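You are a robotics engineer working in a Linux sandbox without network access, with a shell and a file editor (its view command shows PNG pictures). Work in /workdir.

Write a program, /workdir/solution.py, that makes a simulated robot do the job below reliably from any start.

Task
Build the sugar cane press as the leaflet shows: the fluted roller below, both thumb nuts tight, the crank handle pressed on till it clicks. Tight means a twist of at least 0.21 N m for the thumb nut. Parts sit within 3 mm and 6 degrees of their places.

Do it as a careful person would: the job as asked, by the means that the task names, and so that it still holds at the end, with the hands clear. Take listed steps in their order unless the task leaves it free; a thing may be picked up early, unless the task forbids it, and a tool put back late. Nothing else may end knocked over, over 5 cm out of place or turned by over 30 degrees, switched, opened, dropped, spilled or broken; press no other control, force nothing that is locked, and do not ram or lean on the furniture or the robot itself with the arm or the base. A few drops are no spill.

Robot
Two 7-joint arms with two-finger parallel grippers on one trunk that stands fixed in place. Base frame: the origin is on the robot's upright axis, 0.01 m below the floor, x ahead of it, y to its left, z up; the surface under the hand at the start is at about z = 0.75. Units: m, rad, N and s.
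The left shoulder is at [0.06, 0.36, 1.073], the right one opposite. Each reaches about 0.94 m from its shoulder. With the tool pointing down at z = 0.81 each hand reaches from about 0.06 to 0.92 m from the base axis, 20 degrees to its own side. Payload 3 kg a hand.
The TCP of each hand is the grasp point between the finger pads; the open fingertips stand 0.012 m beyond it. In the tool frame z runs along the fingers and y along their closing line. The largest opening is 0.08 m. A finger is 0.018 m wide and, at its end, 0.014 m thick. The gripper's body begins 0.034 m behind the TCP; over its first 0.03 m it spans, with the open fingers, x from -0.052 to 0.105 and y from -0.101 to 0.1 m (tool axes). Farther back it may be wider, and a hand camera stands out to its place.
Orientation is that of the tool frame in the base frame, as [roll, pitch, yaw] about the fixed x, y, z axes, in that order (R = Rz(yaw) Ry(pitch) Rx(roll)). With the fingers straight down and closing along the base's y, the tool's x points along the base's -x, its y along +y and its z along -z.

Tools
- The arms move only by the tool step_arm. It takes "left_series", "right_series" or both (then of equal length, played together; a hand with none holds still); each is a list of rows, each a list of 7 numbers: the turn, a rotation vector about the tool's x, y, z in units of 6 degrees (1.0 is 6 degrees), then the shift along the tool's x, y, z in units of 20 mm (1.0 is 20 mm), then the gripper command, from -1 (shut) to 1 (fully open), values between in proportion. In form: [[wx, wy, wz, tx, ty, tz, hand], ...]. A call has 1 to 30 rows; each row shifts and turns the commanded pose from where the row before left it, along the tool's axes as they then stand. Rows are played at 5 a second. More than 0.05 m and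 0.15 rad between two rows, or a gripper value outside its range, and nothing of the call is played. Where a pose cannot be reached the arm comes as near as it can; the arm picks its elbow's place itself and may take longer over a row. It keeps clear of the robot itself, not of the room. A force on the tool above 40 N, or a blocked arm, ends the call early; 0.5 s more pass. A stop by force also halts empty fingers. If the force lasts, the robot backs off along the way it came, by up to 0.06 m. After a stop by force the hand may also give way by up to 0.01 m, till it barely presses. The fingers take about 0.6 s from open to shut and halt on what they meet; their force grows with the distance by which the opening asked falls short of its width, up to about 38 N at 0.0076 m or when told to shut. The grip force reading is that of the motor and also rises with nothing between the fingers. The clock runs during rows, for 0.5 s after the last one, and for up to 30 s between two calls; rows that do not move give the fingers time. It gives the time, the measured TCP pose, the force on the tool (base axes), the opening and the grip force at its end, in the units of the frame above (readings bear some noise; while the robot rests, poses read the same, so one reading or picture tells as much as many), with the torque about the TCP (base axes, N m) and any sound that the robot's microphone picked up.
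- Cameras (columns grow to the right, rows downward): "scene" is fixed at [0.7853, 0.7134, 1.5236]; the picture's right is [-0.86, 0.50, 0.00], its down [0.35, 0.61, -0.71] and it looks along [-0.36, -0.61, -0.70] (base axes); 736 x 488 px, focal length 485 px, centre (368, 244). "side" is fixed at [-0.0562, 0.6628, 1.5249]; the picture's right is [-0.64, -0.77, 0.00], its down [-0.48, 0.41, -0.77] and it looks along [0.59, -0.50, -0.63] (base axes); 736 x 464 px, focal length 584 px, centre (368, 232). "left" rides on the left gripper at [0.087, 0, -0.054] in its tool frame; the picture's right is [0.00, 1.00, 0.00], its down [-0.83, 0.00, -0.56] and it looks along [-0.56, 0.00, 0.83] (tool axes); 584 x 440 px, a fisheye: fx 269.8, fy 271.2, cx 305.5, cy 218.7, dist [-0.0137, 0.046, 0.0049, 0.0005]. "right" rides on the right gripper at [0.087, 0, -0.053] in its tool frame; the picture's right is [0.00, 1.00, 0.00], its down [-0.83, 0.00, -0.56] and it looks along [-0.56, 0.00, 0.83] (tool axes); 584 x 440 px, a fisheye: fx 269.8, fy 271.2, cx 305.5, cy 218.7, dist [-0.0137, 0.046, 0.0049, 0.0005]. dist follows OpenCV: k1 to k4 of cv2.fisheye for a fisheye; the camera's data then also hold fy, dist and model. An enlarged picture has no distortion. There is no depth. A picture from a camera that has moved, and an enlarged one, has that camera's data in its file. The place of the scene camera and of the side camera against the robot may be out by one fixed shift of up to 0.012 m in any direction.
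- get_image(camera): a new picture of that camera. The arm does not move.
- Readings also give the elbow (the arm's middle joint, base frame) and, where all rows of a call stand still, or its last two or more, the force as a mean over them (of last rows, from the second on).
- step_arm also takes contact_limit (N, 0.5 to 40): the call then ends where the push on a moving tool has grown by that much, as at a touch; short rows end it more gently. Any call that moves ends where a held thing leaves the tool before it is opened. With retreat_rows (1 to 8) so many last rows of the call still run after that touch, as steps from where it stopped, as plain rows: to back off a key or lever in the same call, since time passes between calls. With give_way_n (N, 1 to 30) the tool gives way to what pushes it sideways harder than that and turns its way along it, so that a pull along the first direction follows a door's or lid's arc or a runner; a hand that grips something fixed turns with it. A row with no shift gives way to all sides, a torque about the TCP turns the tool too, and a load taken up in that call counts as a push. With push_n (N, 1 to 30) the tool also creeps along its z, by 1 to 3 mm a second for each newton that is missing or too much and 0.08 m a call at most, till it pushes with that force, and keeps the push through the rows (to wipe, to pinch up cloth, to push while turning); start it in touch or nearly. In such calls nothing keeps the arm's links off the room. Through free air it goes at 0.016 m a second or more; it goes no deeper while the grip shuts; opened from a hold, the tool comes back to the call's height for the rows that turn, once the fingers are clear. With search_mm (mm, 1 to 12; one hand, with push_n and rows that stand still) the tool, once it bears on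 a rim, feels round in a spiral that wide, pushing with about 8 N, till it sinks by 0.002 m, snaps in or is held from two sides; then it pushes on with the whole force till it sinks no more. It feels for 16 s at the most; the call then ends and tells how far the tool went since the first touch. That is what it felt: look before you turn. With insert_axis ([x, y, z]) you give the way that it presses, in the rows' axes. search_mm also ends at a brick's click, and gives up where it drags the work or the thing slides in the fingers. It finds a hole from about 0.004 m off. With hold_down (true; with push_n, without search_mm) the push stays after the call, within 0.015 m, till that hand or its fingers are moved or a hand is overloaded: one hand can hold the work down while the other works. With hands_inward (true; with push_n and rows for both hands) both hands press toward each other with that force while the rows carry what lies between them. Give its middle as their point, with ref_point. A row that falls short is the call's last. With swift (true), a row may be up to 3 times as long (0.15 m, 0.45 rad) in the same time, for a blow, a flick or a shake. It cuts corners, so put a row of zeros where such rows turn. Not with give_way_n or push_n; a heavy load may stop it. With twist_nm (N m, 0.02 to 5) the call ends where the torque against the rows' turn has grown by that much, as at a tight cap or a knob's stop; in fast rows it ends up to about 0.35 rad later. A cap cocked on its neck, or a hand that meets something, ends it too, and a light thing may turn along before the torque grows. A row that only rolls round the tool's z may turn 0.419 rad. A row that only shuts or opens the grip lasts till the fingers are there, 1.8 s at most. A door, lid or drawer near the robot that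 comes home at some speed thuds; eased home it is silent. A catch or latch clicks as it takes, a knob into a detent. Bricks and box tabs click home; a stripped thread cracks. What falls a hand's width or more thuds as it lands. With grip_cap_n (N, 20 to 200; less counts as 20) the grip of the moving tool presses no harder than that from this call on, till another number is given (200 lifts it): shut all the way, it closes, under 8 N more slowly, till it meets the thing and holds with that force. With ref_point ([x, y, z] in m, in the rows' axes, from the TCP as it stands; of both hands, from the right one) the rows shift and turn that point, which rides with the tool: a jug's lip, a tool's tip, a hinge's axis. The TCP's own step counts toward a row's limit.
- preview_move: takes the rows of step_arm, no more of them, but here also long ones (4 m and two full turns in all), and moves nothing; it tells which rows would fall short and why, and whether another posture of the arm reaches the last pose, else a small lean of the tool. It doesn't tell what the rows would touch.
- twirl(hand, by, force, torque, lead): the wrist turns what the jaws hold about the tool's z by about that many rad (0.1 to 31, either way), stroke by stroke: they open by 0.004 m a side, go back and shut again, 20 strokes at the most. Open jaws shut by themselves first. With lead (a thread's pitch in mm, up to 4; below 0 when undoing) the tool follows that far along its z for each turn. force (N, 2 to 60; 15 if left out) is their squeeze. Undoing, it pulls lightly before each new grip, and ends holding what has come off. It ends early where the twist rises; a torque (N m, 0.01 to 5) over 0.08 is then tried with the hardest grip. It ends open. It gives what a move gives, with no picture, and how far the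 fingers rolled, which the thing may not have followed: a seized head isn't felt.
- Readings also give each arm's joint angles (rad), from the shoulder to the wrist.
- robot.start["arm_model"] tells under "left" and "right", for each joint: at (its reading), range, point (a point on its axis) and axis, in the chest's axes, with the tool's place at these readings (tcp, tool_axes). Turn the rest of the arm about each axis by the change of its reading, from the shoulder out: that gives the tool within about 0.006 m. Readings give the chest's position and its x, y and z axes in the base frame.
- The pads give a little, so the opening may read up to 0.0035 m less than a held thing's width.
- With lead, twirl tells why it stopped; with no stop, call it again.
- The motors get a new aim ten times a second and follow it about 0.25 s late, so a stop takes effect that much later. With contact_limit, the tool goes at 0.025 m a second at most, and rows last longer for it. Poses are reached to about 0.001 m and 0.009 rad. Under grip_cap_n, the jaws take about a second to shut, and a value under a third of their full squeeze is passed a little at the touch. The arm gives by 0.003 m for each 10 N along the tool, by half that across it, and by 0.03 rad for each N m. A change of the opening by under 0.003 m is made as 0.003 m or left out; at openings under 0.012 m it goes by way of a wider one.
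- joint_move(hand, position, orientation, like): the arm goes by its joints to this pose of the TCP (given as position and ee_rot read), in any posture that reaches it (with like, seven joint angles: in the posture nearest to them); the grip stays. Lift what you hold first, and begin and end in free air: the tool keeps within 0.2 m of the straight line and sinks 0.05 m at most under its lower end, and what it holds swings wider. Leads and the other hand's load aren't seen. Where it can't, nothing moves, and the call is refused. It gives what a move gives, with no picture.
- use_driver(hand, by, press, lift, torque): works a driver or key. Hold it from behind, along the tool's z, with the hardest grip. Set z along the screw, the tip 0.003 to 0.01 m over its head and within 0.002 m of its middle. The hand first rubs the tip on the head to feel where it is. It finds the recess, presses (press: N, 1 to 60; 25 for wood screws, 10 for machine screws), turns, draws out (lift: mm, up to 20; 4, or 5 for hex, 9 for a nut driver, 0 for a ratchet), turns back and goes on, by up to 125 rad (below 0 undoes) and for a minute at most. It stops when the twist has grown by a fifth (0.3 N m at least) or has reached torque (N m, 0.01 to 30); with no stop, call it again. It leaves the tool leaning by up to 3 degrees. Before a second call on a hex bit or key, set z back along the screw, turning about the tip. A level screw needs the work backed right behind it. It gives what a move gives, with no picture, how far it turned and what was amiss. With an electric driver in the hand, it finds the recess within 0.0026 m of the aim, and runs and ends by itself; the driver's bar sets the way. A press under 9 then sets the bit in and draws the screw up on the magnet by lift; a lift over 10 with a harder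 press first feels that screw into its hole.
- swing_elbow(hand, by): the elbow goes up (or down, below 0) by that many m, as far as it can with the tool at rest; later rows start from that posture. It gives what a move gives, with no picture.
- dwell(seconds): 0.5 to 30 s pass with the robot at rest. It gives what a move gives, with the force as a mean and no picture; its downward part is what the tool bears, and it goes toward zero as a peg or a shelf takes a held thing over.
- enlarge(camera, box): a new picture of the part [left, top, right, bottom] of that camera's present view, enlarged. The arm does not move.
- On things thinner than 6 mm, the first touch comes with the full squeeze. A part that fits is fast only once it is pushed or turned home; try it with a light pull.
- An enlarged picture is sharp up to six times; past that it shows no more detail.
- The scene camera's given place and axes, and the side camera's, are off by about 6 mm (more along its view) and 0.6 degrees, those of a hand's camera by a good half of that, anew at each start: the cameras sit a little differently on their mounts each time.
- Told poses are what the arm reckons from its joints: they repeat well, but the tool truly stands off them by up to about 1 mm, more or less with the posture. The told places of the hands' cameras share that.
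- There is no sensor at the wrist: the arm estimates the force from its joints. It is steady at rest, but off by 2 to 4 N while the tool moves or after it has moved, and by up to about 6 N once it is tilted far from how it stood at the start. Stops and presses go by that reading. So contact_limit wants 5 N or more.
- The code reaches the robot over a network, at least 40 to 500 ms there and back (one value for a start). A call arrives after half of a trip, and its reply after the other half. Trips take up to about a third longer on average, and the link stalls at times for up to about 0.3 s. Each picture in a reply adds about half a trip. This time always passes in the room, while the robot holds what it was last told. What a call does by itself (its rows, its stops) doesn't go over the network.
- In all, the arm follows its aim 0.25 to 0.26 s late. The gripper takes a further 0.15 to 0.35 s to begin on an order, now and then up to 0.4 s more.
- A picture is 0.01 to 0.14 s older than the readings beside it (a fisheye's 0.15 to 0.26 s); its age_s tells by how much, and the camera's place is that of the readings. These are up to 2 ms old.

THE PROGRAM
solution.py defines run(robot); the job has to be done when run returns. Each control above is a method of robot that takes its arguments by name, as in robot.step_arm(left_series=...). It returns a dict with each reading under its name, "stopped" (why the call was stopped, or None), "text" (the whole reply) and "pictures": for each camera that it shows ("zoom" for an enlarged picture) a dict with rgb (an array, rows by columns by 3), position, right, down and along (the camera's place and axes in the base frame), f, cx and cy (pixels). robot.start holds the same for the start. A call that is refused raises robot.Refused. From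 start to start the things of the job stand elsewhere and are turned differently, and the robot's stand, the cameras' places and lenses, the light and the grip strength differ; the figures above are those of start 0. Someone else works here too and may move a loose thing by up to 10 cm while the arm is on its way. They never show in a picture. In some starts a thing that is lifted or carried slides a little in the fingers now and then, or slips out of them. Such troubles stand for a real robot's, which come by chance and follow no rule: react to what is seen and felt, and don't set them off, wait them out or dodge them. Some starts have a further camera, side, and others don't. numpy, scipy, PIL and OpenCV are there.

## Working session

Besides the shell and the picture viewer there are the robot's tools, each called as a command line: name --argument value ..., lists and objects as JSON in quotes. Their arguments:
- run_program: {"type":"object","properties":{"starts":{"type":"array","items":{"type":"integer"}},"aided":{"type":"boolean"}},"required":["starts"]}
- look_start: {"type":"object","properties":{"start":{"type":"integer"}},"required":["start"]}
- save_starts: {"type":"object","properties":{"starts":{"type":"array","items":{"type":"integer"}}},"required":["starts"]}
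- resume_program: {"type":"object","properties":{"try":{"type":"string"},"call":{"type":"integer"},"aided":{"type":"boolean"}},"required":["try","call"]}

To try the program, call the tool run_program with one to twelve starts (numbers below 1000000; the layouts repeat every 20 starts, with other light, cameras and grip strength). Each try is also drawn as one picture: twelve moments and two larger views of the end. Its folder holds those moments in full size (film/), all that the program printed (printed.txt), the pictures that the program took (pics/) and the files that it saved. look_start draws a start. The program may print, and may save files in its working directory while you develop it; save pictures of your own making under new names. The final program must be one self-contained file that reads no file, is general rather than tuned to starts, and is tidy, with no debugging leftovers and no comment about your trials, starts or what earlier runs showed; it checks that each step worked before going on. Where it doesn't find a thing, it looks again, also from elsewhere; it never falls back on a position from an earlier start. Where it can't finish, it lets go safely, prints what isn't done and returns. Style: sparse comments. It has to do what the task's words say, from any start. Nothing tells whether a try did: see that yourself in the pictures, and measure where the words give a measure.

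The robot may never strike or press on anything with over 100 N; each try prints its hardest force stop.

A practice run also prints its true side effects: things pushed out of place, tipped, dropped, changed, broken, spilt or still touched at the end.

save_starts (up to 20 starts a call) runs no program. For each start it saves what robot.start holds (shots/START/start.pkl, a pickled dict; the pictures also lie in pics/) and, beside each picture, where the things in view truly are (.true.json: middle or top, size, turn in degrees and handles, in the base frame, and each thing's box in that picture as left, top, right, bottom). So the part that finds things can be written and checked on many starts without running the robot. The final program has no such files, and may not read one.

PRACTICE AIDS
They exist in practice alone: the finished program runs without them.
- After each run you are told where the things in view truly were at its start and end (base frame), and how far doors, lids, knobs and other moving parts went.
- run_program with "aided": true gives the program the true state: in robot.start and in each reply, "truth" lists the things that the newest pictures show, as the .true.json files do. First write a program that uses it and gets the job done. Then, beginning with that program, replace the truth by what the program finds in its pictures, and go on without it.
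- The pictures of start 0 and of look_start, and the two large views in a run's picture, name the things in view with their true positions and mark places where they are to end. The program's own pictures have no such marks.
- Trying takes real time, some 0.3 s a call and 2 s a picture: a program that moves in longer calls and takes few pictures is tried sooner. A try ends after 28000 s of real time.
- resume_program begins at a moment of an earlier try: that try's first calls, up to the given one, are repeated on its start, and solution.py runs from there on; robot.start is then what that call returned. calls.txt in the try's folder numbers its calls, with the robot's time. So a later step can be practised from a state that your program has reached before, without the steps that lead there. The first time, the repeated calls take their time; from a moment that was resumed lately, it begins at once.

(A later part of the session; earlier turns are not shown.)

```bash
cd /workdir && cat src/e_task.py | head -520
```

```text
# ---------------------------------------------------------------- the job

@dataclasses.dataclass(eq=False)
class Transfer:
    """An arm takes a part, turned by its symmetry S, to its seat, to the table, or onward to the other hand.

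    back: from where it is brought up to the goal. away: the way it is lifted. held: its pose in the tool's axes.
    """
    arm: Arm
    hold: Hold
    goal: np.ndarray
    back: np.ndarray
    cost: float
    stopover: bool = False
    onward: object = None
    part: Thing = None
    S: np.ndarray = None
    away: np.ndarray = None
    opening: float = None
    margin: float = None
    held: np.ndarray = None

    @property
    def grasp(self):
        return self.part.T @ self.S @ self.hold.G

    @property
    def holding(self):
        return self.hold.fits(self.arm.width)

    @property
    def load(self):
        return carry(self.held, self.part.model.point[::5])

    @property
    def T(self):
        return self.arm.T @ self.held


class Terrain:
    """How high things reach over each spot of the table, with their outlines widened by a margin."""
    CELL = 4 * MM

    def __init__(self, frame, things, margin):
        self.to_cells = np.diag([1 / self.CELL, 1 / self.CELL, 1, 1]) @ shift(0.7, 0.7) @ inv(frame)
        patches, height = [], np.zeros((400, 300), np.float32)
        for thing in things:
            for shell in thing.model.shells:
                points = carry(self.to_cells @ thing.T, shell)
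                for top in np.arange(points[:, 2].max(), 0, -0.02):
                    patches.append((top, points[points[:, 2] > top - 0.02, :2]))
        for top, points in sorted(patches, key=lambda patch: patch[0]):
            cv2.fillConvexPoly(height, cv2.convexHull(points.round().astype(np.int32)), float(top))
        size = 2 * round(margin / self.CELL) + 1
        self.height = cv2.dilate(height, cv2.getStructuringElement(cv2.MORPH_ELLIPSE, (size, size)))

    def headroom(self, points):
        cells = carry(self.to_cells, points)
        u, v = (np.clip(cells[..., k].round().astype(int), 0, self.height.shape[1 - k] - 1) for k in (0, 1))
        return cells[..., 2] - self.height[v, u]

    def least_headroom(self, poses, points):
        return np.array([self.headroom(carry(T, points)).min() for T in poses])


class Bench:
    """What is known of the table, and the moves over it."""

    def __init__(self, robot):
        state = dict(robot.start)
        self.arms = [Arm(robot, name, state) for name in ("right", "left")]
        self.table, self.frame, self.leaflet, self.carried = 0.75, None, None, None
        self.fixed, self.built, self.loose, self.missed, self.shunned = [], [], [], [], []

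    def things(self, without=None):
        return [thing for thing in self.fixed + self.built + self.loose if thing is not without]

    def terrain(self, margin, without=None):
        return Terrain(self.frame.T, self.things(without), margin)

    def clearance(self, points, without=None, reach=0.008):
        reach = min(reach, points[:, 2].min() - self.table + 0.002)
        for thing in self.things(without):
            reach = thing.distance(points, reach)
        return reach

    def hand_clearance(self, T, width, part):
        return self.clearance(carry(T, np.vstack([HAND_BODY, finger_points(width)])), part)

    def spares_forearm(self, arm, poses):
        return self.clearance(np.vstack(arm.postures(poses)[2]), reach=0.07) > FOREARM_RADIUS + 0.01

    def release_room(self, T, width, part, most_short):
        """The hand's clearance on its way down to T, and how far short of T it has to stop for that."""
        for short in np.arange(0, most_short + MM / 2, MM):
            room = self.hand_clearance(shift(z=short) @ T, width, part)
            if room >= 2 * MM:
                break
        above = (self.hand_clearance(shift(z=short + z) @ T, width, part) for z in np.arange(0.01, 0.1, 0.015))
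        return min(room, *above), short

    def park(self, arm):
        middle = self.frame.T[1, 3] if self.frame else 0.0
        y = np.clip(middle - 0.42, -0.56, -0.4) if arm.name == "right" else 0.56
        goal = shift(0.35, y, self.table + 0.56) @ DOWN
        if apart(arm.T, goal)[0] > 0.03:
            with contextlib.suppress(Setback):
                arm.rise(self.table + 0.35)
            if arm.T[2, 3] < self.table + 0.25:
                arm.move(*self.route(arm, arm.T, pose(0.4 * offset(arm.T, goal)[:3]) @ arm.T))
            arm.swing(goal)

    def make_way(self, arm):
        self.park(next(other for other in self.arms if other is not arm))

    def route(self, arm, start, goal, load=None):
        """Up, across at the least height that clears everything, and down."""
        points = np.vstack([HAND_BODY[::4], finger_points(0.08)[::2], finger_points(0)[::2]])
        if load is not None:
            points = np.vstack([points, load])
        near = apart(start, goal)[0] < 0.08 and apart(start, goal)[1] < 0.3
        floor = max(T[2, 3] - carry(T, points)[:, 2].min() for T in (start, goal)) + (0.03 if near else 0.07)
        for height in self.table + floor + np.arange(0, 0.3, 0.02):
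            a, b = (shift(z=max(0, height - T[2, 3])) @ T for T in (start, goal))
            poses = [a, *arm.course([b], 0.025, 0.2, a, eased=False)]
            swept = np.vstack([carry(T, points) for T in poses])
            if self.clearance(swept, reach=0.02) >= 0.02 and self.spares_forearm(arm, poses):
                break
        return [a, b, goal]

    def travel(self, arm, goal):
        self.make_way(arm)
        arm.move(*self.route(arm, arm.T, goal))

    def on_press(self, point):
        return (np.abs(carry(inv(self.frame.T), point)) < FRAME.point.max(0))[:2].all()

    def on_bench(self, xs, ys):
        return carry(self.frame.T, [(x, y, 0) for x in xs for y in ys])

    def low_routes(self, transfer, goal):
        """Ways with one bend, first those that keep the load lowest over free table and away from its edge."""
        arm, start, load = transfer.arm, transfer.arm.T, transfer.load[::3]
        tight, terrain, broad = map(self.terrain, (0.004, 0.016, FOREARM_RADIUS))
        points = np.vstack([HAND_BODY[::5], finger_points(transfer.hold.width)[::3], load])
        a, b = arm.split(start), arm.split(goal)
        places = [a + t * (b - a) for t in (0.2, 0.5, 0.8)]
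        places += list(self.on_bench((-0.16, -0.1, 0, 0.12), np.arange(-0.3, 0.31, 0.075)))
        bends = [arm.join(np.r_[place[:2], self.table + 0.1, (a + share * (b - a))[3:]])
                 for place in places for share in (0, 0.5, 1)]
        routes = []
        for bend, strain in zip(bends, arm.postures(bends)[1]):
            if strain < 1.5:
                poses = np.array([start, *arm.course([bend, goal], 0.016, 0.12, eased=False)])
                headroom = np.r_[tight.least_headroom(poses[:2], points), terrain.least_headroom(poses[2:], points)]
                poses[:, 2, 3] = maximum_filter1d(poses[:, 2, 3] - headroom + 0.014, 3)
                middles = (poses @ transfer.held @ np.r_[transfer.part.model.middle, 1])[:, :3]
                drop = middles[:, 2] - self.table
                to_edge = carry(inv(self.frame.T), middles)[:, 0] - BENCH_TOP[0, 0]
                risk = drop + 0.1 * (terrain.headroom(middles) < drop - MM) + np.maximum(0.04 + drop - to_edge, 0)
                steps = np.linalg.norm(np.diff(middles, axis=0), axis=1).clip(0.016)
                routes.append((steps @ (risk[1:] + risk[:-1]) + 0.02 * strain, poses))
        routes = sorted(routes, key=lambda route: route[0])[:12]
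        for k, (risk, poses) in enumerate(routes):
            lift = np.maximum(FOREARM_RADIUS + 0.02 - broad.headroom(arm.postures(poses)[2]).min(1), 0)
            poses[:, 2, 3] = np.maximum(poses[:, 2, 3], maximum_filter1d((poses[:, 2, 3] + lift) * (lift > 0), 3))
            routes[k] = risk + 0.032 * lift.sum(), [*poses, goal]
        return [route for _, route in sorted(routes, key=lambda route: route[0])]

    def bring(self, transfer, goal):
        """Carries the held part to the goal."""
        arm, goal = transfer.arm, goal @ inv(transfer.held)
        for route in self.low_routes(transfer, goal)[::3]:
            if arm.reaches([*route[:-2:len(route) // 24 + 1], *route[-2:]]):
                note("  carry", len(route), [int((T[2, 3] - self.table) / MM) for T in route[::3]])  #dev
                chaos(transfer, route)  #dev
                return arm.move(*route, stride=0.03, eased=False)
        note("  carry high")  #dev
        return arm.move(*self.route(arm, arm.T, goal, transfer.load), stride=0.025)

    def go_look(self, target, distance, slant=0, turn=0, arms=None, screens=()):
        """Brings a camera to see the target past the screens, from about that side. Gives its arm, or None."""
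        choices, ring = [], target + np.c_[arc(0, 0, 0.025, end=300, step=60), np.zeros(6)]
        for arm in arms or self.arms:
            ways = list(itertools.product(range(-90, 91, 15), range(-24, 49, 8)))
            poses = [arm.aim(target, distance, arm.azimuth(target) + t * DEG, s * DEG) for t, s in ways]
            costs = arm.postures(poses)[1] + np.abs(np.subtract(ways, (turn, slant))) @ [0.02, 0.05]
            for k, screen in itertools.product(np.flatnonzero(costs < 5), screens):
                costs[k] += 3 * screen.hides(ring, (poses[k] @ arm.camera)[:3, 3]).mean()
            choices += [(cost + np.linalg.norm(arm.T[:3, 3] - target), arm, T) for cost, T in zip(costs, poses)]
        tried = 0
        for cost, arm, T in sorted(choices, key=lambda choice: choice[0]):
            if np.isinf(cost) or tried == 6:
                break
            if self.hand_clearance(T, 0.08, None) >= 0.008 and self.spares_forearm(arm, [T]):
                tried += 1
                self.make_way(arm)
                if arm.reaches(self.route(arm, arm.T, T)):
                    self.travel(arm, T)
                    return arm
        return None

    def overviews(self, spots, arms, slant=0):
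        found = (self.go_look(np.array([x, y, self.table]), 0.46, slant, 0, arms) for x, y in spots)
        return [arm.view() for arm in found if arm]

    def close_ups(self, target, distance, radius=None):
        views, arms = [], None
        for slant, turn in ((0, 0), (24, 45), (24, -45)):
            arm = self.go_look(target, distance, slant, turn, arms, [self.frame])
            if arm:
                views, arms = views + [arm.view([target], radius) if radius else arm.view()], [arm]
        return views

    def find_frame(self):
        for spot in ((0.55, -0.1), (0.72, -0.2), (0.45, -0.35), (0.55, 0.15), (0.55, 0.4)):
            views = self.overviews([spot], self.arms[:1] if spot[1] < 0 else self.arms[1:])
            self.frame = find_frame(views, self.table) if views else None
            if self.frame:
                self.fixed = [self.frame]
                return
        raise Setback("the press frame wasn't found")

    def calibrate(self, arm):
        views = []
        for turn, slant in ((0, 5), (-60, 35), (0, 45), (60, 35), (30, 20), (-30, 20), (0, -10)):
            if self.go_look(carry(self.frame.T, [0, 0, 0.075]), 0.36, slant, turn, [arm]):
                views.append(arm.view(self.frame.points(20), 0.015))
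                arm.frame = calibrate(self.frame.T, views, arm.mount) if len(views) >= 4 else None
                if arm.frame is not None:
                    backward = np.argmax([fit(FRAME, arm.frame @ S, views, ANCHORED, 0.002)[1] for S in HALF_TURN])
                    self.frame.T, self.table = levelled(arm.frame @ HALF_TURN[backward]), arm.frame[2, 3]
                    if not backward:
                        note("calibrated", arm.name, show(arm.frame), arm.mount / MM)  #dev
                        return views
        raise Setback(f"the {arm.name} camera's views of the frame don't agree")

    def tour(self, arm, spread=1.0, slant=0):
        """Views of this arm's half of the table."""
        across = np.repeat((-0.04, -0.3) if arm.name == "right" else (0.18, 0.42), 2)
        spots = carry(self.frame.T, spread * np.c_[(-0.12, 0.12, 0.12, -0.12), across, np.zeros(4)])
        return self.overviews(spots[:, :2], [arm], slant)

    def survey(self):
        self.loose = []
        self.find_frame()
        close, views = [], []
        for arm in self.arms:
            close += self.calibrate(arm)
            views += self.tour(arm)
        self.leaflet = find_leaflet(views + close, self.frame.T)
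        self.fixed += [self.leaflet, Thing(SURROUNDINGS, self.frame.T)]
        close.clear()
        for part in find_parts(views, self.frame.T, [self.frame, self.leaflet]):
            self.adopt(part)
        self.fixed += [Thing(part.kind.rest, part.T) for part in self.loose if part.kind.rest]
        for kind in ORDER:
            for _ in kind.seats[len(self.at_hand(kind)):]:
                with contextlib.suppress(Setback):
                    self.search(kind, views=views)

    def screens(self, without=None):
        return [thing for thing in [self.frame, *self.built, *self.loose] if thing is not without]

    def at_hand(self, kind):
        return [part for part in self.loose if part.kind is kind and part.score > SURE]

    def adopt(self, part):
        """Adds a part to the loose ones, in place of those that were seen less clearly."""
        note("  found", part.kind.name, show(inv(self.frame.T) @ part.T), round(part.score, 2))  #dev
        self.loose = [other for other in self.loose if other.score > SURE or not part.overlaps(other)] + [part]
        alike = clearest(other for other in self.loose if other.kind is part.kind)
        for extra in alike[len(part.kind.seats) - sum(other.kind is part.kind for other in self.built):]:
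            self.loose.remove(extra)

    def misses(self, part):
        """How often such a part was sought in vain at that place."""
        return sum(part.kind is other.kind and part.overlaps(other) for other in self.missed)

    def review(self, views):
        """Follows the leaflet and the loose parts that the views show. Gives the parts that are no longer there."""
        self.leaflet.T = match_leaflet(views, self.leaflet.T, grid(x=(0.04, 0.002), rz=(10 * DEG, DEG / 2)), 2, 500)
        gone = []
        for part in self.loose:
            near = best_views(part.model, part.T, views, self.screens(part), 0.8)
            seen = self.sighting(part, near, 0.009) if near else part
            if seen.score > max(SURE, part.score - 0.2):
                part.T, part.score = seen.T, seen.score
            elif near:
                note("  gone", part.kind.name, round(seen.score, 2))  #dev
                part.score = min(seen.score, SURE)
                gone.append(part)
        return gone

    def spot(self, kind, views, lifts=(0.004,), guess=None):
        """The likeliest part of this kind that isn't known yet."""
        known = [thing for thing in self.things()
                 if thing.model is not SURROUNDINGS and (not thing.kind or thing.score > SURE)]
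        found = find_tumbled(kind, views, self.frame.T, known, lifts)
        for part in found:
            part.score -= 0.08 * self.misses(part) + 0.12 * bool(guess and not part.overlaps(guess))
        return max(found, key=lambda part: part.score, default=Thing(kind.model, None, kind, 0))

    def lookouts(self, place, views):
        """Sets of views, each with the heights at which to seek: near the place, on the press, all over the table."""
        if views:
            yield views, [0.004]
        if place is not None:
            yield self.close_ups(np.r_[place[:2], self.table + 0.02], 0.4), [0.004]
            if np.linalg.norm((place - self.frame.middle)[:2]) < 0.15:
                yield self.close_ups(self.frame.middle, 0.36), np.arange(0.01, 0.18, 0.026)
        for way, arm in itertools.product(((1, 0), (1.3, 16), (0.7, -16)), self.arms):
            yield self.tour(arm, *way), [0.004]

    def search(self, kind, place=None, views=None):
        """Finds a part in any pose, looks at it closely, and follows up what it has pushed aside."""
        count = len(self.at_hand(kind))
        if place is None:
            place = next((part.middle for part in self.loose if part.kind is kind and part.score <= SURE), None)
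        for views, lifts in self.lookouts(place, views):
            self.review(views)
            if len(self.at_hand(kind)) > count:
                return
            guess = self.spot(kind, views, lifts)
            note("  guess", kind.name, round(guess.score, 2), guess.T is not None and show(inv(self.frame.T) @ guess.T))  #dev
            if guess.score > 0.48:
                views = self.close_ups(guess.middle, 0.3, kind.model.radius + 0.075)
                gone, part = self.review(views), self.spot(kind, views, [guess.bottom - self.table], guess)
                if part.score > SURE:
                    for v in views[1:2]: snap("found", v, part)  #dev
                    self.adopt(part)
                    for moved in (self.spot(other.kind, views) for other in gone):
                        if moved.score > SURE + 0.07:
                            self.adopt(moved)
                    return
                self.missed.append(guess)
        raise Setback(f"no {kind.name} is in sight")

    def effort(self, poses, fair=True):
        """For each arm and tool pose, the cost of working there; infinite where it can't."""
        poses, terrain = np.array(poses), self.terrain(0.07)
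        costs = np.full((2, *poses.shape[:-2]), np.inf)
        fair = fair & (poses[..., 2, 2] < -0.55) & (np.abs(poses[..., 2, 1]) < 0.55)
        for cost, arm in zip(costs, self.arms if fair.any() else ()):
            _, strain, forearm = arm.postures(poses[fair])
            for k in np.flatnonzero(np.isfinite(strain) & (terrain.headroom(forearm).min(1) < 0.07)):
                room = self.clearance(forearm[k], reach=0.07)
                strain[k] += 150 * (0.07 - room) if room > FOREARM_RADIUS else np.inf
            lean = np.arccos(-poses[fair][:, 2, 2].clip(-1))
            cost[fair] = 0.4 * (strain + arm.postures(shift(z=0.1) @ poses[fair])[1] + lean)
        return costs

    def way_out(self, kind):
        return -self.frame.T[:3, 1] if kind is CRANK else UP

    def endings(self, part, seat):
        """The ways of holding a part in its seat."""
        kind = part.kind
        back = kind.stages[0] * self.way_out(kind)
        rolls = (0, 20, -20, 180, 160, 200) if kind is CRANK else (0,)
        goals = [self.frame.T @ seat @ ry(roll * DEG) for roll in rolls]
        costs, found = self.effort([[goal @ hold.G for hold in kind.fitting] for goal in goals]), []
        for g, h in np.argwhere(np.isfinite(costs).any(0)):
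            hold = kind.fitting[h]
            room, short = self.release_room(goals[g] @ hold.G, hold.loose, part, kind.short)
            extra = hold.cost + 0.05 * (8 - room / MM) * (short == 0) + 0.03 * short / MM
            found += [Transfer(arm, hold, goals[g], back, cost + extra)
                      for arm, cost in zip(self.arms, costs[:, g, h]) if np.isfinite(cost) and room >= 2 * MM]
        return found

    def free_spots(self, part, count=3):
        spots = self.on_bench(np.arange(-0.16, 0.25, 0.02), np.arange(-0.46, 0.47, 0.02))
        taken = [-self.terrain(margin, part).headroom(spots)
                 for margin in (part.model.radius + 0.025, 0.07, 0.1, 0.13, 0.17)]
        reach = [np.abs(np.linalg.norm(spots[:, :2] - arm.pivots[0, :2], axis=1) - 0.55) for arm in self.arms]
        distance = np.linalg.norm(spots - part.middle, axis=1)
        costs = 9 * (taken[0] > MM) + sum(taken) + sum(np.maximum(reach, 0.08)) + 0.2 * distance
        for _ in range(count):
            if costs.min() < 9:
                spot = spots[costs.argmin()]
                costs += 9 * (np.linalg.norm(spots - spot, axis=1) < 0.13)
                yield spot

    def stopovers(self, part, endings):
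        """Ways of setting the part down on the table, costed by all the new grips that its seat is then away."""
        kind, terrain = part.kind, self.terrain(0.008, part)
        moving = [hold for hold in kind.moving if kind.model.distance(carry(hold.G, HAND_BODY), 4 * MM) >= 4 * MM]
        stops = [pose(spot) @ rz(heading(self.frame.T) + yaw) @ face for spot in self.free_spots(part)
                 for face, period in kind.faces if np.abs(face[2, :3]).max() > 0.99
                 for yaw in np.arange(0, period - 0.01, 30 * DEG)]
        if not (moving and stops and endings):
            return []
        goals = np.array([[T @ S for S in kind.symmetries] for T in stops])

        def costs(holds):
            """By arm, stop, symmetry and hold."""
            poses = goals[:, :, None] @ [hold.G for hold in holds]
            fair = (poses[..., 2, 2] < -0.55) & (np.abs(poses[..., 2, 1]) < 0.1)
            for h, hold in enumerate(holds):
                points = np.vstack([HAND_BODY[::2], finger_points(hold.wide)])
                fair[fair[..., h], h] = terrain.least_headroom(poses[fair[..., h], h], points) > 0.5 * MM
            return self.effort(poses, fair) + [hold.cost for hold in holds]

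        last, grips = costs(kind.fitting).min(2), costs(moving)
        to_go = np.min([last[self.arms.index(way.arm), :, kind.fitting.index(way.hold)] + way.cost
                        for way in endings], 0)
        for _ in range(3):
            onward = (grips.min(2) + to_go[:, None]).min(1, keepdims=True)
            to_go = np.minimum(to_go, (grips.min(2) + onward).min((0, 2)) + 2)
        totals = grips + to_go[:, None, None] + 2
        return [Transfer(arm, hold, goals[n, totals[a, n, :, h].argmin()], 0.03 * UP, totals[a, n, :, h].min(), True)
                for a, arm in enumerate(self.arms) for h, hold in enumerate(moving)
                for n in totals[a, :, :, h].min(1).argsort()[:3] if np.isfinite(totals[a, n, :, h].min())]

    def handovers(self, part, endings):
        """Ways of raising the part aslant toward the other hand."""
        place = shift(0.52, self.frame.T[1, 3] + 0.27, self.table + 0.2)
        found = []
        for arm, hold in itertools.product(self.arms, part.kind.moving if part.kind is PLATE else ()):
            goal = place @ rx(arm.sign * 45 * DEG) @ rz(arm.sign * 90 * DEG) @ DOWN @ inv(hold.G)
            takings = [dataclasses.replace(way, part=part, S=S, opening=way.hold.wide)
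                       for way in endings for S in HALF_TURN if way.arm is not arm and way.hold.G[2, 2] < -0.999]
            for way in takings:
                way.cost += way.arm.postures([goal @ way.S @ way.hold.G])[1][0]
            onward = min(takings, key=lambda way: way.cost, default=None)
            if onward and np.isfinite(onward.cost):
                found.append(Transfer(arm, hold, goal, 0 * UP, onward.cost, onward=onward))
        return found

    def transfers(self, part, endings, margin=2.2 * MM):
        """Ways of picking the part up for one of the endings with this much room round the hand, the best first."""
        holds = list(dict.fromkeys(way.hold for way in endings))
        picks = [[part.T @ S @ hold.G for S in part.kind.symmetries] for hold in holds]
        costs = self.effort(picks) if holds else None

        def overlap(points):
            return -min(thing.distance(points, 0) for thing in self.things(part) if thing.model is not part.kind.rest)

        @functools.cache
        def approach(h, s):
            """The cost of the tight spots on the way to a grasp, the side to come from, and the opening."""
            T = picks[h][s]
            for n, opening in enumerate((holds[h].wide, holds[h].loose)):
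                room = self.hand_clearance(T, opening, None)
                sides = [UP, unit(UP - T[:3, 2]), -T[:3, 2], unit(-T[:3, 2] * (2, 2, 1))] if room >= margin else []
                for k, away in enumerate(sides):
                    way = [self.hand_clearance(pose(d * away) @ T, opening, None) for d in (0.015, 0.035, 0.06, 0.09)]
                    least = min(room, *way)
                    lifted = np.vstack([part.points(4) + d * away for d in np.arange(0.01, 0.095, 0.01)])
                    if least >= margin and min(way[1:]) > 0 and overlap(lifted) < max(overlap(part.points(4)), 0.0015):
                        return 0.1 * (8 - least / MM + k + 6 * n), away, opening
            return None, None, None

        queue = [(way.cost + cost, False, k, holds.index(way.hold), s) for k, way in enumerate(endings)
                 for s, cost in enumerate(costs[self.arms.index(way.arm), holds.index(way.hold)]) if np.isfinite(cost)]
        heapq.heapify(queue)
        while queue:
            cost, checked, k, h, s = heapq.heappop(queue)
            extra, away, opening = approach(h, s)
            if checked:
                yield dataclasses.replace(endings[k], cost=cost, part=part, S=part.kind.symmetries[s],
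                                          away=away, opening=opening, margin=margin, held=inv(holds[h].G))
            elif away is not None:
                heapq.heappush(queue, (cost + extra, True, k, h, s))

    def first_in_reach(self, choices):
        """The cheapest of the transfers that the arms' own preview agrees to."""
        refused = list(self.shunned)
        for transfer in heapq.merge(*choices, key=lambda way: way.cost):
            arm, ends = transfer.arm, (transfer.grasp, transfer.goal @ transfer.hold.G)
            if len(refused) >= 10:
                break
            if any(arm is other and np.less(apart(T, bad), (0.02, 0.3)).all() for other, bad in refused for T in ends):
                continue
            note("  plan", arm.name, "stop" * transfer.stopover, "cost %.2f" % transfer.cost, "width", transfer.hold.width, *((arm.split(T) * np.r_[UNITS, 1 / DEG]).round() for T in ends))  #dev
            self.make_way(arm)
            near = pose(0.09 * transfer.away) @ ends[0]
            there = [*self.route(arm, arm.T, near), ends[0]]
            onward = [*self.route(arm, near, pose(transfer.back) @ ends[1], transfer.load), ends[1]]
            if arm.reaches(there + onward):
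                return transfer
            refused.append((arm, ends[arm.reaches(there)]))
        return None

    def sighting(self, part, views, reach):
        """The part as the views show it within reach of where it lay."""
        steps = grid(x=(reach, 0.0015), y=(reach, 0.0015), rz=(6 * DEG, 2 * DEG))
        T = sweep(part.model, part.T, views, steps, 0.002, self.screens(part))
        spread = ON_TABLE if part.usual or abs(part.bottom - self.table) < MM else STANDING
        return likeness(part.kind, T, views, self.screens(part), part.usual, spread)

    def lose(self, part, why="isn't where it was seen"):
        self.loose.remove(part)
        self.missed.append(part)
        return Setback(f"the {part.kind.name} {why}", part)

    def pick(self, transfer):
        """Looks at the part from two sides and takes it."""
        arm, part, hold, views = transfer.arm, transfer.part, transfer.hold, []

        def room(*poses):
            return min(self.hand_clearance(T, 0.08, None) for T in poses)

        for first in (True, False):
            T, close = (pose(height * transfer.away) @ transfer.grasp for height in (0.09, 0.055))
            if first:
                arm.opening = 0.08 if room(T) >= 4 * MM else transfer.opening
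                sides = [T @ shift(y=y) for y in (0.04, -0.04, 0)]
                cramped = [9 * (room(T @ shift(y=y), T @ shift(y=y / 2)) < 0.008) for y in (0.04, -0.04)]
                self.travel(arm, sides[np.argmin(arm.postures(sides)[1] + [*cramped, 5])])
            else:
                arm.move(*[T, close][:1 + (room(close) >= 4 * MM)], stride=0.02)
            views.append(arm.view(part.points(5), 0.015))
            seen = self.sighting(part, views[-1:], 0.009)
            note("  sighted", round(seen.score, 2), offset(part.T, seen.T) * UNITS)  #dev
            snap("pick", views[-1], seen)  #dev
            if seen.score < max(0.3, (0.48 if first else 0.4) - 0.07 * self.misses(part)):
                raise self.lose(part)
            views = views[-1:] if np.linalg.norm(seen.middle - part.middle) > 2 * MM else views
            part.T = seen.T
```

```bash
cd /workdir && sed -n 520,893p src/e_task.py
```

```text
            part.T = seen.T
        part.T = fit(part.model, part.T, views, STANDING, 0.002, self.screens(part))[0]
        grasp = transfer.grasp
        if self.hand_clearance(grasp, transfer.opening, part) < transfer.margin - 1.2 * MM:
            raise Setback(f"no room to take the {part.kind.name} this way")
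        arm.grip(transfer.opening)
        arm.move(pose(0.04 * transfer.away) @ grasp)
        arm.feel(grasp, 9)
        if apart(arm.T, grasp)[0] < 3.5 * MM:
            arm.grip(0.0)
        note("  gripped", offset(grasp, arm.T) * UNITS, "width %.1f" % (arm.width / MM), arm.read("finger_force"))  #dev
        if not hold.fits(arm.width):
            arm.grip(transfer.opening)
            arm.move(pose(0.09 * transfer.away) @ grasp, stride=0.02)
            raise self.lose(part)
        self.loose.remove(part)
        held = inv(arm.T) @ part.T @ transfer.S
        transfer.held, self.carried = shift(y=-(held @ hold.G)[1, 3]) @ held, transfer
        if transfer.away is not UP:
            arm.move(pose(0.09 * transfer.away) @ arm.T, stride=0.015)

    def see_in_hand(self, transfer, views):
        """Updates the held part's pose in the hand; it may have slid or swung between the pads."""
        arm, model, screens = transfer.arm, transfer.part.model, self.screens()
        axes = arm.T[:3, :3]
        fits = [fit(model, transfer.T, views, GRIPPED, 0.002, screens, axes)]
        for steps in (grid(x=(0.002, MM), z=(0.009, MM), ry=(2 * DEG, 2 * DEG)),
                      grid(x=(0.009, MM), z=(0.009, MM), ry=(16 * DEG, 2 * DEG))):
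            slid = sweep(model, transfer.T, views, steps @ in_axes(axes).T, 0.0015, screens, arm.T[:3, 3])
            fits.append(fit(model, slid, views, GRIPPED, 0.002, screens, axes))
        k = np.argmax([score - doubt for (_, score, _), doubt in zip(fits, (0, 0.06, 0.18))])  #dev
        note("  in hand", *(round(f[1], 2) for f in fits), offset(transfer.held, inv(arm.T) @ fits[k][0]) * UNITS, "SLID" * k)  #dev
        T, score, _ = fits[np.argmax([score - doubt for (_, score, _), doubt in zip(fits, (0, 0.06, 0.18))])]
        if score < 0.35:
            for v in views: snap("bad", v, Thing(model, T))  #dev
            raise Setback(f"the {transfer.part.kind.name} isn't seen in the hand")
        transfer.held = inv(arm.T) @ T

    def let_go(self, arm, opening):
        self.carried = None
        arm.grip(opening)
        arm.move(shift(z=0.05) @ arm.T)

    def put_down(self, transfer, goal):
        arm, part = transfer.arm, transfer.part
        self.bring(transfer, shift(z=0.03) @ goal)
        with contextlib.suppress(Setback):
            self.see_in_hand(transfer, [arm.view(carry(arm.T, transfer.load), 0.02)])
        above = shift(z=0.03) @ goal @ inv(transfer.held)
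        if not arm.feel(above, 9) and part.kind is PLATE:
            arm.settle(above, transfer.held[None, :3, 3], 0.4 * MM)
        arm.feel(shift(z=-0.033) @ arm.T, 7)
        note("  put down", offset(goal, transfer.T) * UNITS)  #dev
        part.T, part.usual = goal, part.usual and transfer.away is UP and not transfer.stopover
        self.loose.append(part)
        self.let_go(arm, transfer.opening)

    def put_back(self, transfer):
        """Sets the held part down as it lay: where it lay if it came straight up from there, else on a free spot."""
        part, T = transfer.part, transfer.part.T @ transfer.S
        for spot in self.free_spots(part, 1) if transfer.away is not UP else ():
            T = pose(spot) @ part.model.standing(pose(turn=T[:3, :3]))
        self.put_down(transfer, T)

    def hand_over(self, giving):
        taking, part = giving.onward, giving.part
        giver, taker = giving.arm, taking.arm
        route = self.route(giver, shift(z=0.12) @ giver.T, giving.goal @ inv(giving.held), giving.load)
        giver.move(*route, stride=0.025)
        self.see_in_hand(giving, [giver.view(carry(giver.T, giving.load), 0.02)])
        T = taker.frame @ inv(giver.frame) @ giving.T @ taking.S
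        taker.opening = 0.04
        taker.move(T @ taking.hold.G @ shift(z=-0.12), T @ taking.hold.G @ shift(z=-0.04))
        seen, score, _ = fit(part.model, T, [taker.view(carry(T, part.model.point[::5]), 0.02)], ANCHORED, 0.004,
                             [hand_screen(giver.T, giver.width)])
        note("  handover", round(score, 2), offset(T, seen) * UNITS)  #dev
        T = seen if score > 0.5 else T
        taker.grip(taking.hold.wide)
        if not taker.feel(T @ taking.hold.G, 9):
            taker.grip(0.0)
        note("  taken", taker.width, taker.force, giver.force)  #dev
        if not taking.hold.fits(taker.width):
            taker.grip(taking.hold.wide)
            taker.move(taker.T @ shift(z=-0.12))
            self.park(taker)
            raise Setback(f"the {part.kind.name} couldn't be handed over")
        taking.held, self.carried = inv(taker.T) @ T, taking
        part.T, taking.S = pose(part.middle, self.frame.T[:3, :3]), UPRIGHT
        giver.grip(giving.opening)
        giver.move(giver.T @ shift(z=-0.02), giver.T @ shift(z=-0.1), stride=0.02)
        self.park(giver)
        above = shift(z=0.08) @ taker.T
        taker.move(above, taker.join(taker.split(above) * [1, 1, 1, 0, 0, 0, 1]), stride=0.025)
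        return taking

    def plans(self, parts, seat):
        """Choices of transfers: to the seat, by the other hand, by the table, moving a neighbour, or edging in."""
        endings = {part: self.endings(part, seat) for part in parts}
        yield [self.transfers(part, endings[part]) for part in parts]
        yield [self.transfers(part, self.handovers(part, endings[part])) for part in parts]
        yield [self.transfers(part, self.stopovers(part, endings[part])) for part in parts]
        gaps = {other: other.distance(parts[0].points(5), 0.07) for other in self.loose if other is not parts[0]}
        for other in sorted(gaps, key=gaps.get):
            if gaps[other] < 0.07:
                yield [self.transfers(other, self.stopovers(other, self.endings(other, other.kind.seats[-1])))]
        yield [self.transfers(part, endings[part] + self.stopovers(part, endings[part]), -3 * MM) for part in parts]

    def fetch(self, kind, seat):
        """Picks up a part so that it can go into the seat, taking a new grip on the way where needed."""
        for _ in range(7):
            if not self.at_hand(kind):
                self.search(kind)
            parts = self.at_hand(kind)
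            parts = [part for part in parts if self.on_press(part.middle)] or parts
            transfer = next(filter(None, map(self.first_in_reach, self.plans(parts, seat))), None)
            self.shunned = [(transfer.arm, transfer.grasp)] if transfer else []
            if not transfer:
                dump(self, 100 + DEV["calls"])  #dev
                raise self.lose(parts[0], "can't be taken as it seems to lie")
            self.pick(transfer)
            if transfer.onward:
                return self.hand_over(transfer)
            if not transfer.stopover:
                return transfer
            self.put_down(transfer, transfer.goal)
        raise Setback(f"no grip takes the {kind.name} to its seat")


class Assembly(Bench):
    def line_up(self, transfer, seat):
        """Sees the held part and the frame in the same pictures. Gives the seat's pose."""
        arm, points = transfer.arm, carry(transfer.arm.T, transfer.load)
        views = [arm.view(points, 0.02), arm.view(np.vstack([points, self.frame.points(20)]), 0.01)]
        self.see_in_hand(transfer, views)
        part = Thing(transfer.part.model, transfer.T)
        frame, score, _ = fit(FRAME, arm.frame, views, ANCHORED, 0.003, [part, *self.built])
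        note("  frame", round(score, 2), offset(arm.frame @ seat, frame @ seat) * UNITS)  #dev
        for v in views: snap("line", v, part, Thing(FRAME, frame))  #dev
        return (frame if score > 0.4 else arm.frame) @ seat

    def insert(self, transfer, seat):
        """Lines the held part up and feels it into its guides. Gives the seat's pose."""
        arm, kind = transfer.arm, transfer.part.kind
        out, (far, near) = self.way_out(kind), kind.stages
        self.bring(transfer, pose(far * out) @ arm.frame @ seat)
        points = kind.model.point
        marks = [[0, 0, 0], [0, -0.015, 0]] if kind is CRANK else points[points[:, 2] < 2 * MM][::7]
        goal = self.line_up(transfer, seat)
        arm.settle(pose(far * out) @ goal @ inv(transfer.held), carry(transfer.held, marks), 1.2 * MM, out)
        if arm.feel(pose((near - far) * out) @ arm.T, 9):
            arm.move(pose(0.004 * out) @ arm.T)
        for aside in (0, 0, 0.8 * MM, -0.8 * MM):
            goal = self.line_up(transfer, seat)
            tool = pose(aside * unit(np.cross(arm.T[:3, 1], out))) @ goal @ inv(transfer.held)
            home = self.frame.T @ seat @ inv(transfer.held)
            room, short = self.release_room(home, transfer.hold.loose, None, kind.short)
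            if room < 0:
                raise Setback(f"the {kind.name} has shifted too far in the hand")
            arm.settle(pose(near * out) @ tool, carry(transfer.held, marks), kind.play, out)
            note("  settled", show(inv(goal) @ transfer.T), arm.force)  #dev
            end = pose(((short or -3 * MM) - (transfer.T - goal)[:3, 3] @ out) * out) @ arm.T
            for _ in range(3):
                arm.feel(end, 8)
                gap = (transfer.T - goal)[:3, 3] @ out
                note("  lowered", show(inv(goal) @ transfer.T), arm.force, "wanted", round(short / MM))  #dev
                if gap < (kind.short if kind is NUT else short) + 2.5 * MM or gap > near - 9 * MM:
                    break
            if gap < kind.short + 2.5 * MM:
                return goal
            arm.move(pose((near - gap) * out) @ arm.T)
        raise Setback(f"the {kind.name} doesn't go in")

    def click_on(self, transfer, goal):
        """Presses the crank on till it snaps, then draws it back so that the roller sits midway."""
        arm, out = transfer.arm, self.way_out(CRANK)
        for force in (12, 19, 25, 30):
            reply = arm.play([arm.T] * 12, push_n=force, insert_axis=[*map(float, -out @ arm.T[:3, :3])])
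            note("  pushed", force, show(inv(goal) @ transfer.T), arm.force)  #dev
            if clicked(reply):
                for _ in range(10):
                    depth, push = (goal - transfer.T)[:3, 3] @ out, arm.force @ out
                    if depth > 0.6 * MM and push > -3:
                        arm.play([pose((depth + max(push - 3, 0) * 0.3 * MM) * out) @ arm.T], pause=2)
                        note("  drawn back", show(inv(goal) @ transfer.T), arm.force)  #dev
                return
        raise Setback("the crank handle didn't click")

    def seating(self, arm, part, seat):
        """The part's pose and that of its seat, seen from above."""
        arm.opening = 0.08
        arm.rise(max(arm.T[2, 3] + 0.002, self.table + 0.21))
        home, screens = arm.frame @ seat, self.screens(part)
        views = [arm.view(carry(home, part.model.point[::5]), 0.025)]
        home = fit(FRAME, arm.frame, views, ANCHORED / 2, 0.003, [Thing(part.model, home), *screens[1:]])[0] @ seat
        T, score, _ = fit(part.model, home, views, RESTING, 0.003, screens)
        steps, spread, doubt = grid(z=(0.015, MM)), GUIDED, 0.05
        if not part.kind.short:
            steps, spread, doubt = grid(y=(0.012, 0.0015), z=(0.015, 0.0015), rx=(4 * DEG, 2 * DEG)), GRIPPED, 0.17
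        high = sweep(part.model, shift(z=0.018) @ home, views, steps @ in_axes(home[:3, :3]).T, MM, screens)
        high, rival, _ = fit(part.model, high, views, spread, 0.002, screens)
        note("  seated", round(score, 2), show(inv(home) @ T), "high", round(rival, 2), show(inv(home) @ high))  #dev
        T = high if rival > score + doubt else T
        snap("seat", views[0], Thing(part.model, T))  #dev
        if max(score, rival) < 0.4:
            raise Setback(f"the {part.kind.name} isn't in its seat", part)
        return T, home

    def reach_for(self, poses, width, part=None):
        """Takes the hand that best reaches one of the tool poses to 5 cm above it. Gives the arm and the pose."""
        choices = [(strain + 0.3 * np.linalg.norm(offset(arm.T, T)[:3]), arm, T)
                   for arm in self.arms for strain, T in zip(arm.postures(poses)[1], poses) if np.isfinite(strain)]
        for _, arm, T in sorted(choices, key=lambda choice: choice[0]):
            if self.release_room(T, width, part, 0)[0] >= 2 * MM:
                self.make_way(arm)
                T = arm.frame @ inv(self.frame.T) @ T
                if arm.reaches(self.route(arm, arm.T, T)):
                    arm.opening = width
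                    self.travel(arm, shift(z=0.05) @ T)
                    return arm, T
        raise Setback("neither hand reaches the press")

    def press_home(self, part):
        """Pushes a part that has caught in its guides down with the fingertips. Gives the arm."""
        _, half_length, top = part.model.point.max(0)
        poses = [part.T @ shift(z=top + 0.016) @ S @ DOWN for S in HALF_TURN]
        arm, T = self.reach_for(poses, max(2 * half_length - 0.04, 0), part)
        arm.feel(shift(z=-0.006) @ T, 15)
        note("  pressed", offset(T, arm.T) * UNITS, arm.force)  #dev
        arm.move(shift(z=0.05) @ T)
        return arm

    def tighten(self, nut, seat):
        """Runs the nut down and turns on till it resists with well over the twist asked for."""
        poses = [self.frame.T @ seat @ shift(z=0.016) @ rz(yaw * DEG) @ DOWN for yaw in range(0, 360, 30)]
        arm, T = self.reach_for(poses, 0.04, nut)
        seen, home = self.seating(arm, nut, seat)
        T = pose(home[:3, 3] + 0.0145 * UP, T[:3, :3])
        arm.opening = 0.04
        arm.move(shift(z=0.032) @ T)
        arm.settle(shift(z=0.032) @ T, [[0, 0, 0]], 0.3 * MM)
        arm.feel(shift(z=max((seen - home)[2, 3], 0) - 0.0315) @ arm.T, 9)

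        def resists(angle, squeeze, torque):
            reply = arm.call("twirl", hand=arm.name, by=angle, force=squeeze, torque=torque, lead=1.0)
            note("  twirl", torque, reply.get("fingers rolled"), reply.get("strokes"), (arm.T - home)[:3, 3] / MM, arm.force)  #dev
            return "twist" in str(reply["stopped"])

        for _ in range(4):
            if resists(14, 20, 0.25):
                break
            arm.move(shift(z=(arm.T - T)[2, 3]) @ T)
        for torque in (0.36, 0.3, 0.25):
            arm.move(T)
            tight = resists(1.5, 60, torque)
            if tight:
                break
        arm.move(shift(z=0.05) @ arm.T)
        if not tight or apart(*self.seating(arm, nut, seat))[0] > 2.5 * MM:
            raise Setback("the thumb nut isn't tight")

    def hang(self, crank, seat):
        """Brings the crank's handle straight down between the closing fingers."""
        hub = self.frame.T @ seat
        crank.T = hub @ ry(90 * DEG)
        poses = [hub @ shift(0, -0.055, -0.047) @ rz(90 * DEG) @ ry(-tilt * DEG) @ DOWN for tilt in (22, 30, 38)]
        poses += [hub @ shift(0, -0.06, -0.047) @ rz(-90 * DEG) @ ry(tilt * DEG) @ DOWN for tilt in (38, 45)]
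        arm, T = self.reach_for(poses, 0.08)
        arm.feel(T, 9)
        for opening in (0.06, 0.042, 0.025, 0.04):
            arm.grip(opening)
            note("  hang", arm.width, arm.force, offset(T, arm.T) * UNITS)  #dev
        arm.opening = 0.08
        arm.move(arm.T @ shift(z=-0.06))
        views = [arm.view(crank.points(5), 0.025)]
        steps = grid(y=(0.003, MM), ry=(40 * DEG, 2 * DEG)) @ in_axes(self.frame.T[:3, :3]).T
        T = sweep(crank.model, crank.T, views, steps, 0.002, self.screens(crank), crank.T[:3, 3])
        T, score, _ = fit(crank.model, T, views, HINGED, 0.003, self.screens(crank), self.frame.T[:3, :3])
        note("  hung", round(score, 2), offset(crank.T, T) * UNITS)  #dev
        snap("hang", views[0], Thing(crank.model, T))  #dev
        if score < 0.35 or apart(crank.T, T)[1] > 5 * DEG:
            raise Setback("the crank handle doesn't hang straight down")

    def place(self, kind, seat):
        """Takes a loose part of this kind and puts it into the seat."""
        transfer = self.fetch(kind, seat)
        part = Thing(kind.model, transfer.goal, kind)
        try:
            goal = self.insert(transfer, inv(self.frame.T) @ transfer.goal)
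            if kind is CRANK:
                self.click_on(transfer, goal)
        except Setback:
            over_seat = np.linalg.norm((transfer.T - transfer.goal)[:2, 3]) < 0.01
            if transfer.holding or kind is CRANK or not over_seat:
                raise
        self.let_go(transfer.arm, 0.06 if kind is CRANK else transfer.hold.loose)
        if kind is not CRANK:
            seen, home = self.seating(transfer.arm, part, seat)
            if kind in (TALL, SHORT, PLATE) and 2 * MM < (seen - home)[2, 3] < kind.short + 4 * MM:
                seen, home = self.seating(self.press_home(part), part, seat)
            distance, angle = apart(seen, home)
            if distance > (9 if kind is NUT else 2.3) * MM or angle > 4 * DEG:
                part.T = seen
                self.loose.append(part)
                raise Setback(f"the {kind.name} sits {distance / MM:.1f} mm off")
        return part

    def recover(self, lost):
        """Puts back what is held, clears the hands and finds what was lost."""
        transfer = self.carried
        if transfer and transfer.holding:
            self.put_back(transfer)
        elif transfer:
            lost, self.carried = Thing(transfer.part.model, transfer.T, transfer.part.kind), None
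        for arm in self.arms:
            with contextlib.suppress(Setback):
                arm.rise(self.table + 0.25)
                arm.opening = 0.08
            if not lost:
                self.park(arm)
        if lost:
            self.search(lost.kind, lost.middle)

    def persist(self, step, *arguments):
        for tries_left in range(7, -1, -1):
            try:
                if self.carried:
                    raise Setback("a hand isn't free")
                return step(*arguments)
            except Setback as setback:
                note("SETBACK", setback)  #dev
                if DEV.get("drops") is not None and DROPS and tries_left < 4: raise  #dev
                if not tries_left:
                    raise
                print(f"Trying again: {setback}.")
                with contextlib.suppress(Setback):
                    self.recover(setback.lost)

    def install(self, kind, seat):
        part = self.persist(self.place, kind, seat)
        self.built.append(part)
        if kind in (NUT, CRANK):
            self.persist(self.tighten if kind is NUT else self.hang, part, seat)

    def stand_clear(self):
        """Sets down what is held, on the spot if need be, and takes both hands away."""
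        transfer = self.carried
        if transfer and transfer.holding:
            with contextlib.suppress(Setback):
                self.put_back(transfer)
        if self.carried and transfer.holding:
            with contextlib.suppress(Setback):
                transfer.arm.feel(shift(z=self.table - transfer.arm.T[2, 3]) @ transfer.arm.T, 7)
                self.let_go(transfer.arm, transfer.opening)
        for arm in self.arms:
            with contextlib.suppress(Setback):
                self.park(arm)


def clicked(reply):
    return any(word in str(reply.get("heard")) for word in ("snap", "click"))


def run(robot):
    job = Assembly(robot)
    steps = [(kind, seat) for kind in ORDER for seat in kind.seats]
    try:
        job.persist(job.survey)
        while steps:
            job.install(*steps[0])
            del steps[0]
    except Exception as trouble:
        print(f"Giving up: {trouble}.")
    job.stand_clear()
    print(f"Not done: {', '.join(kind.name for kind, _ in steps)}." if steps else "The press is built.")
```

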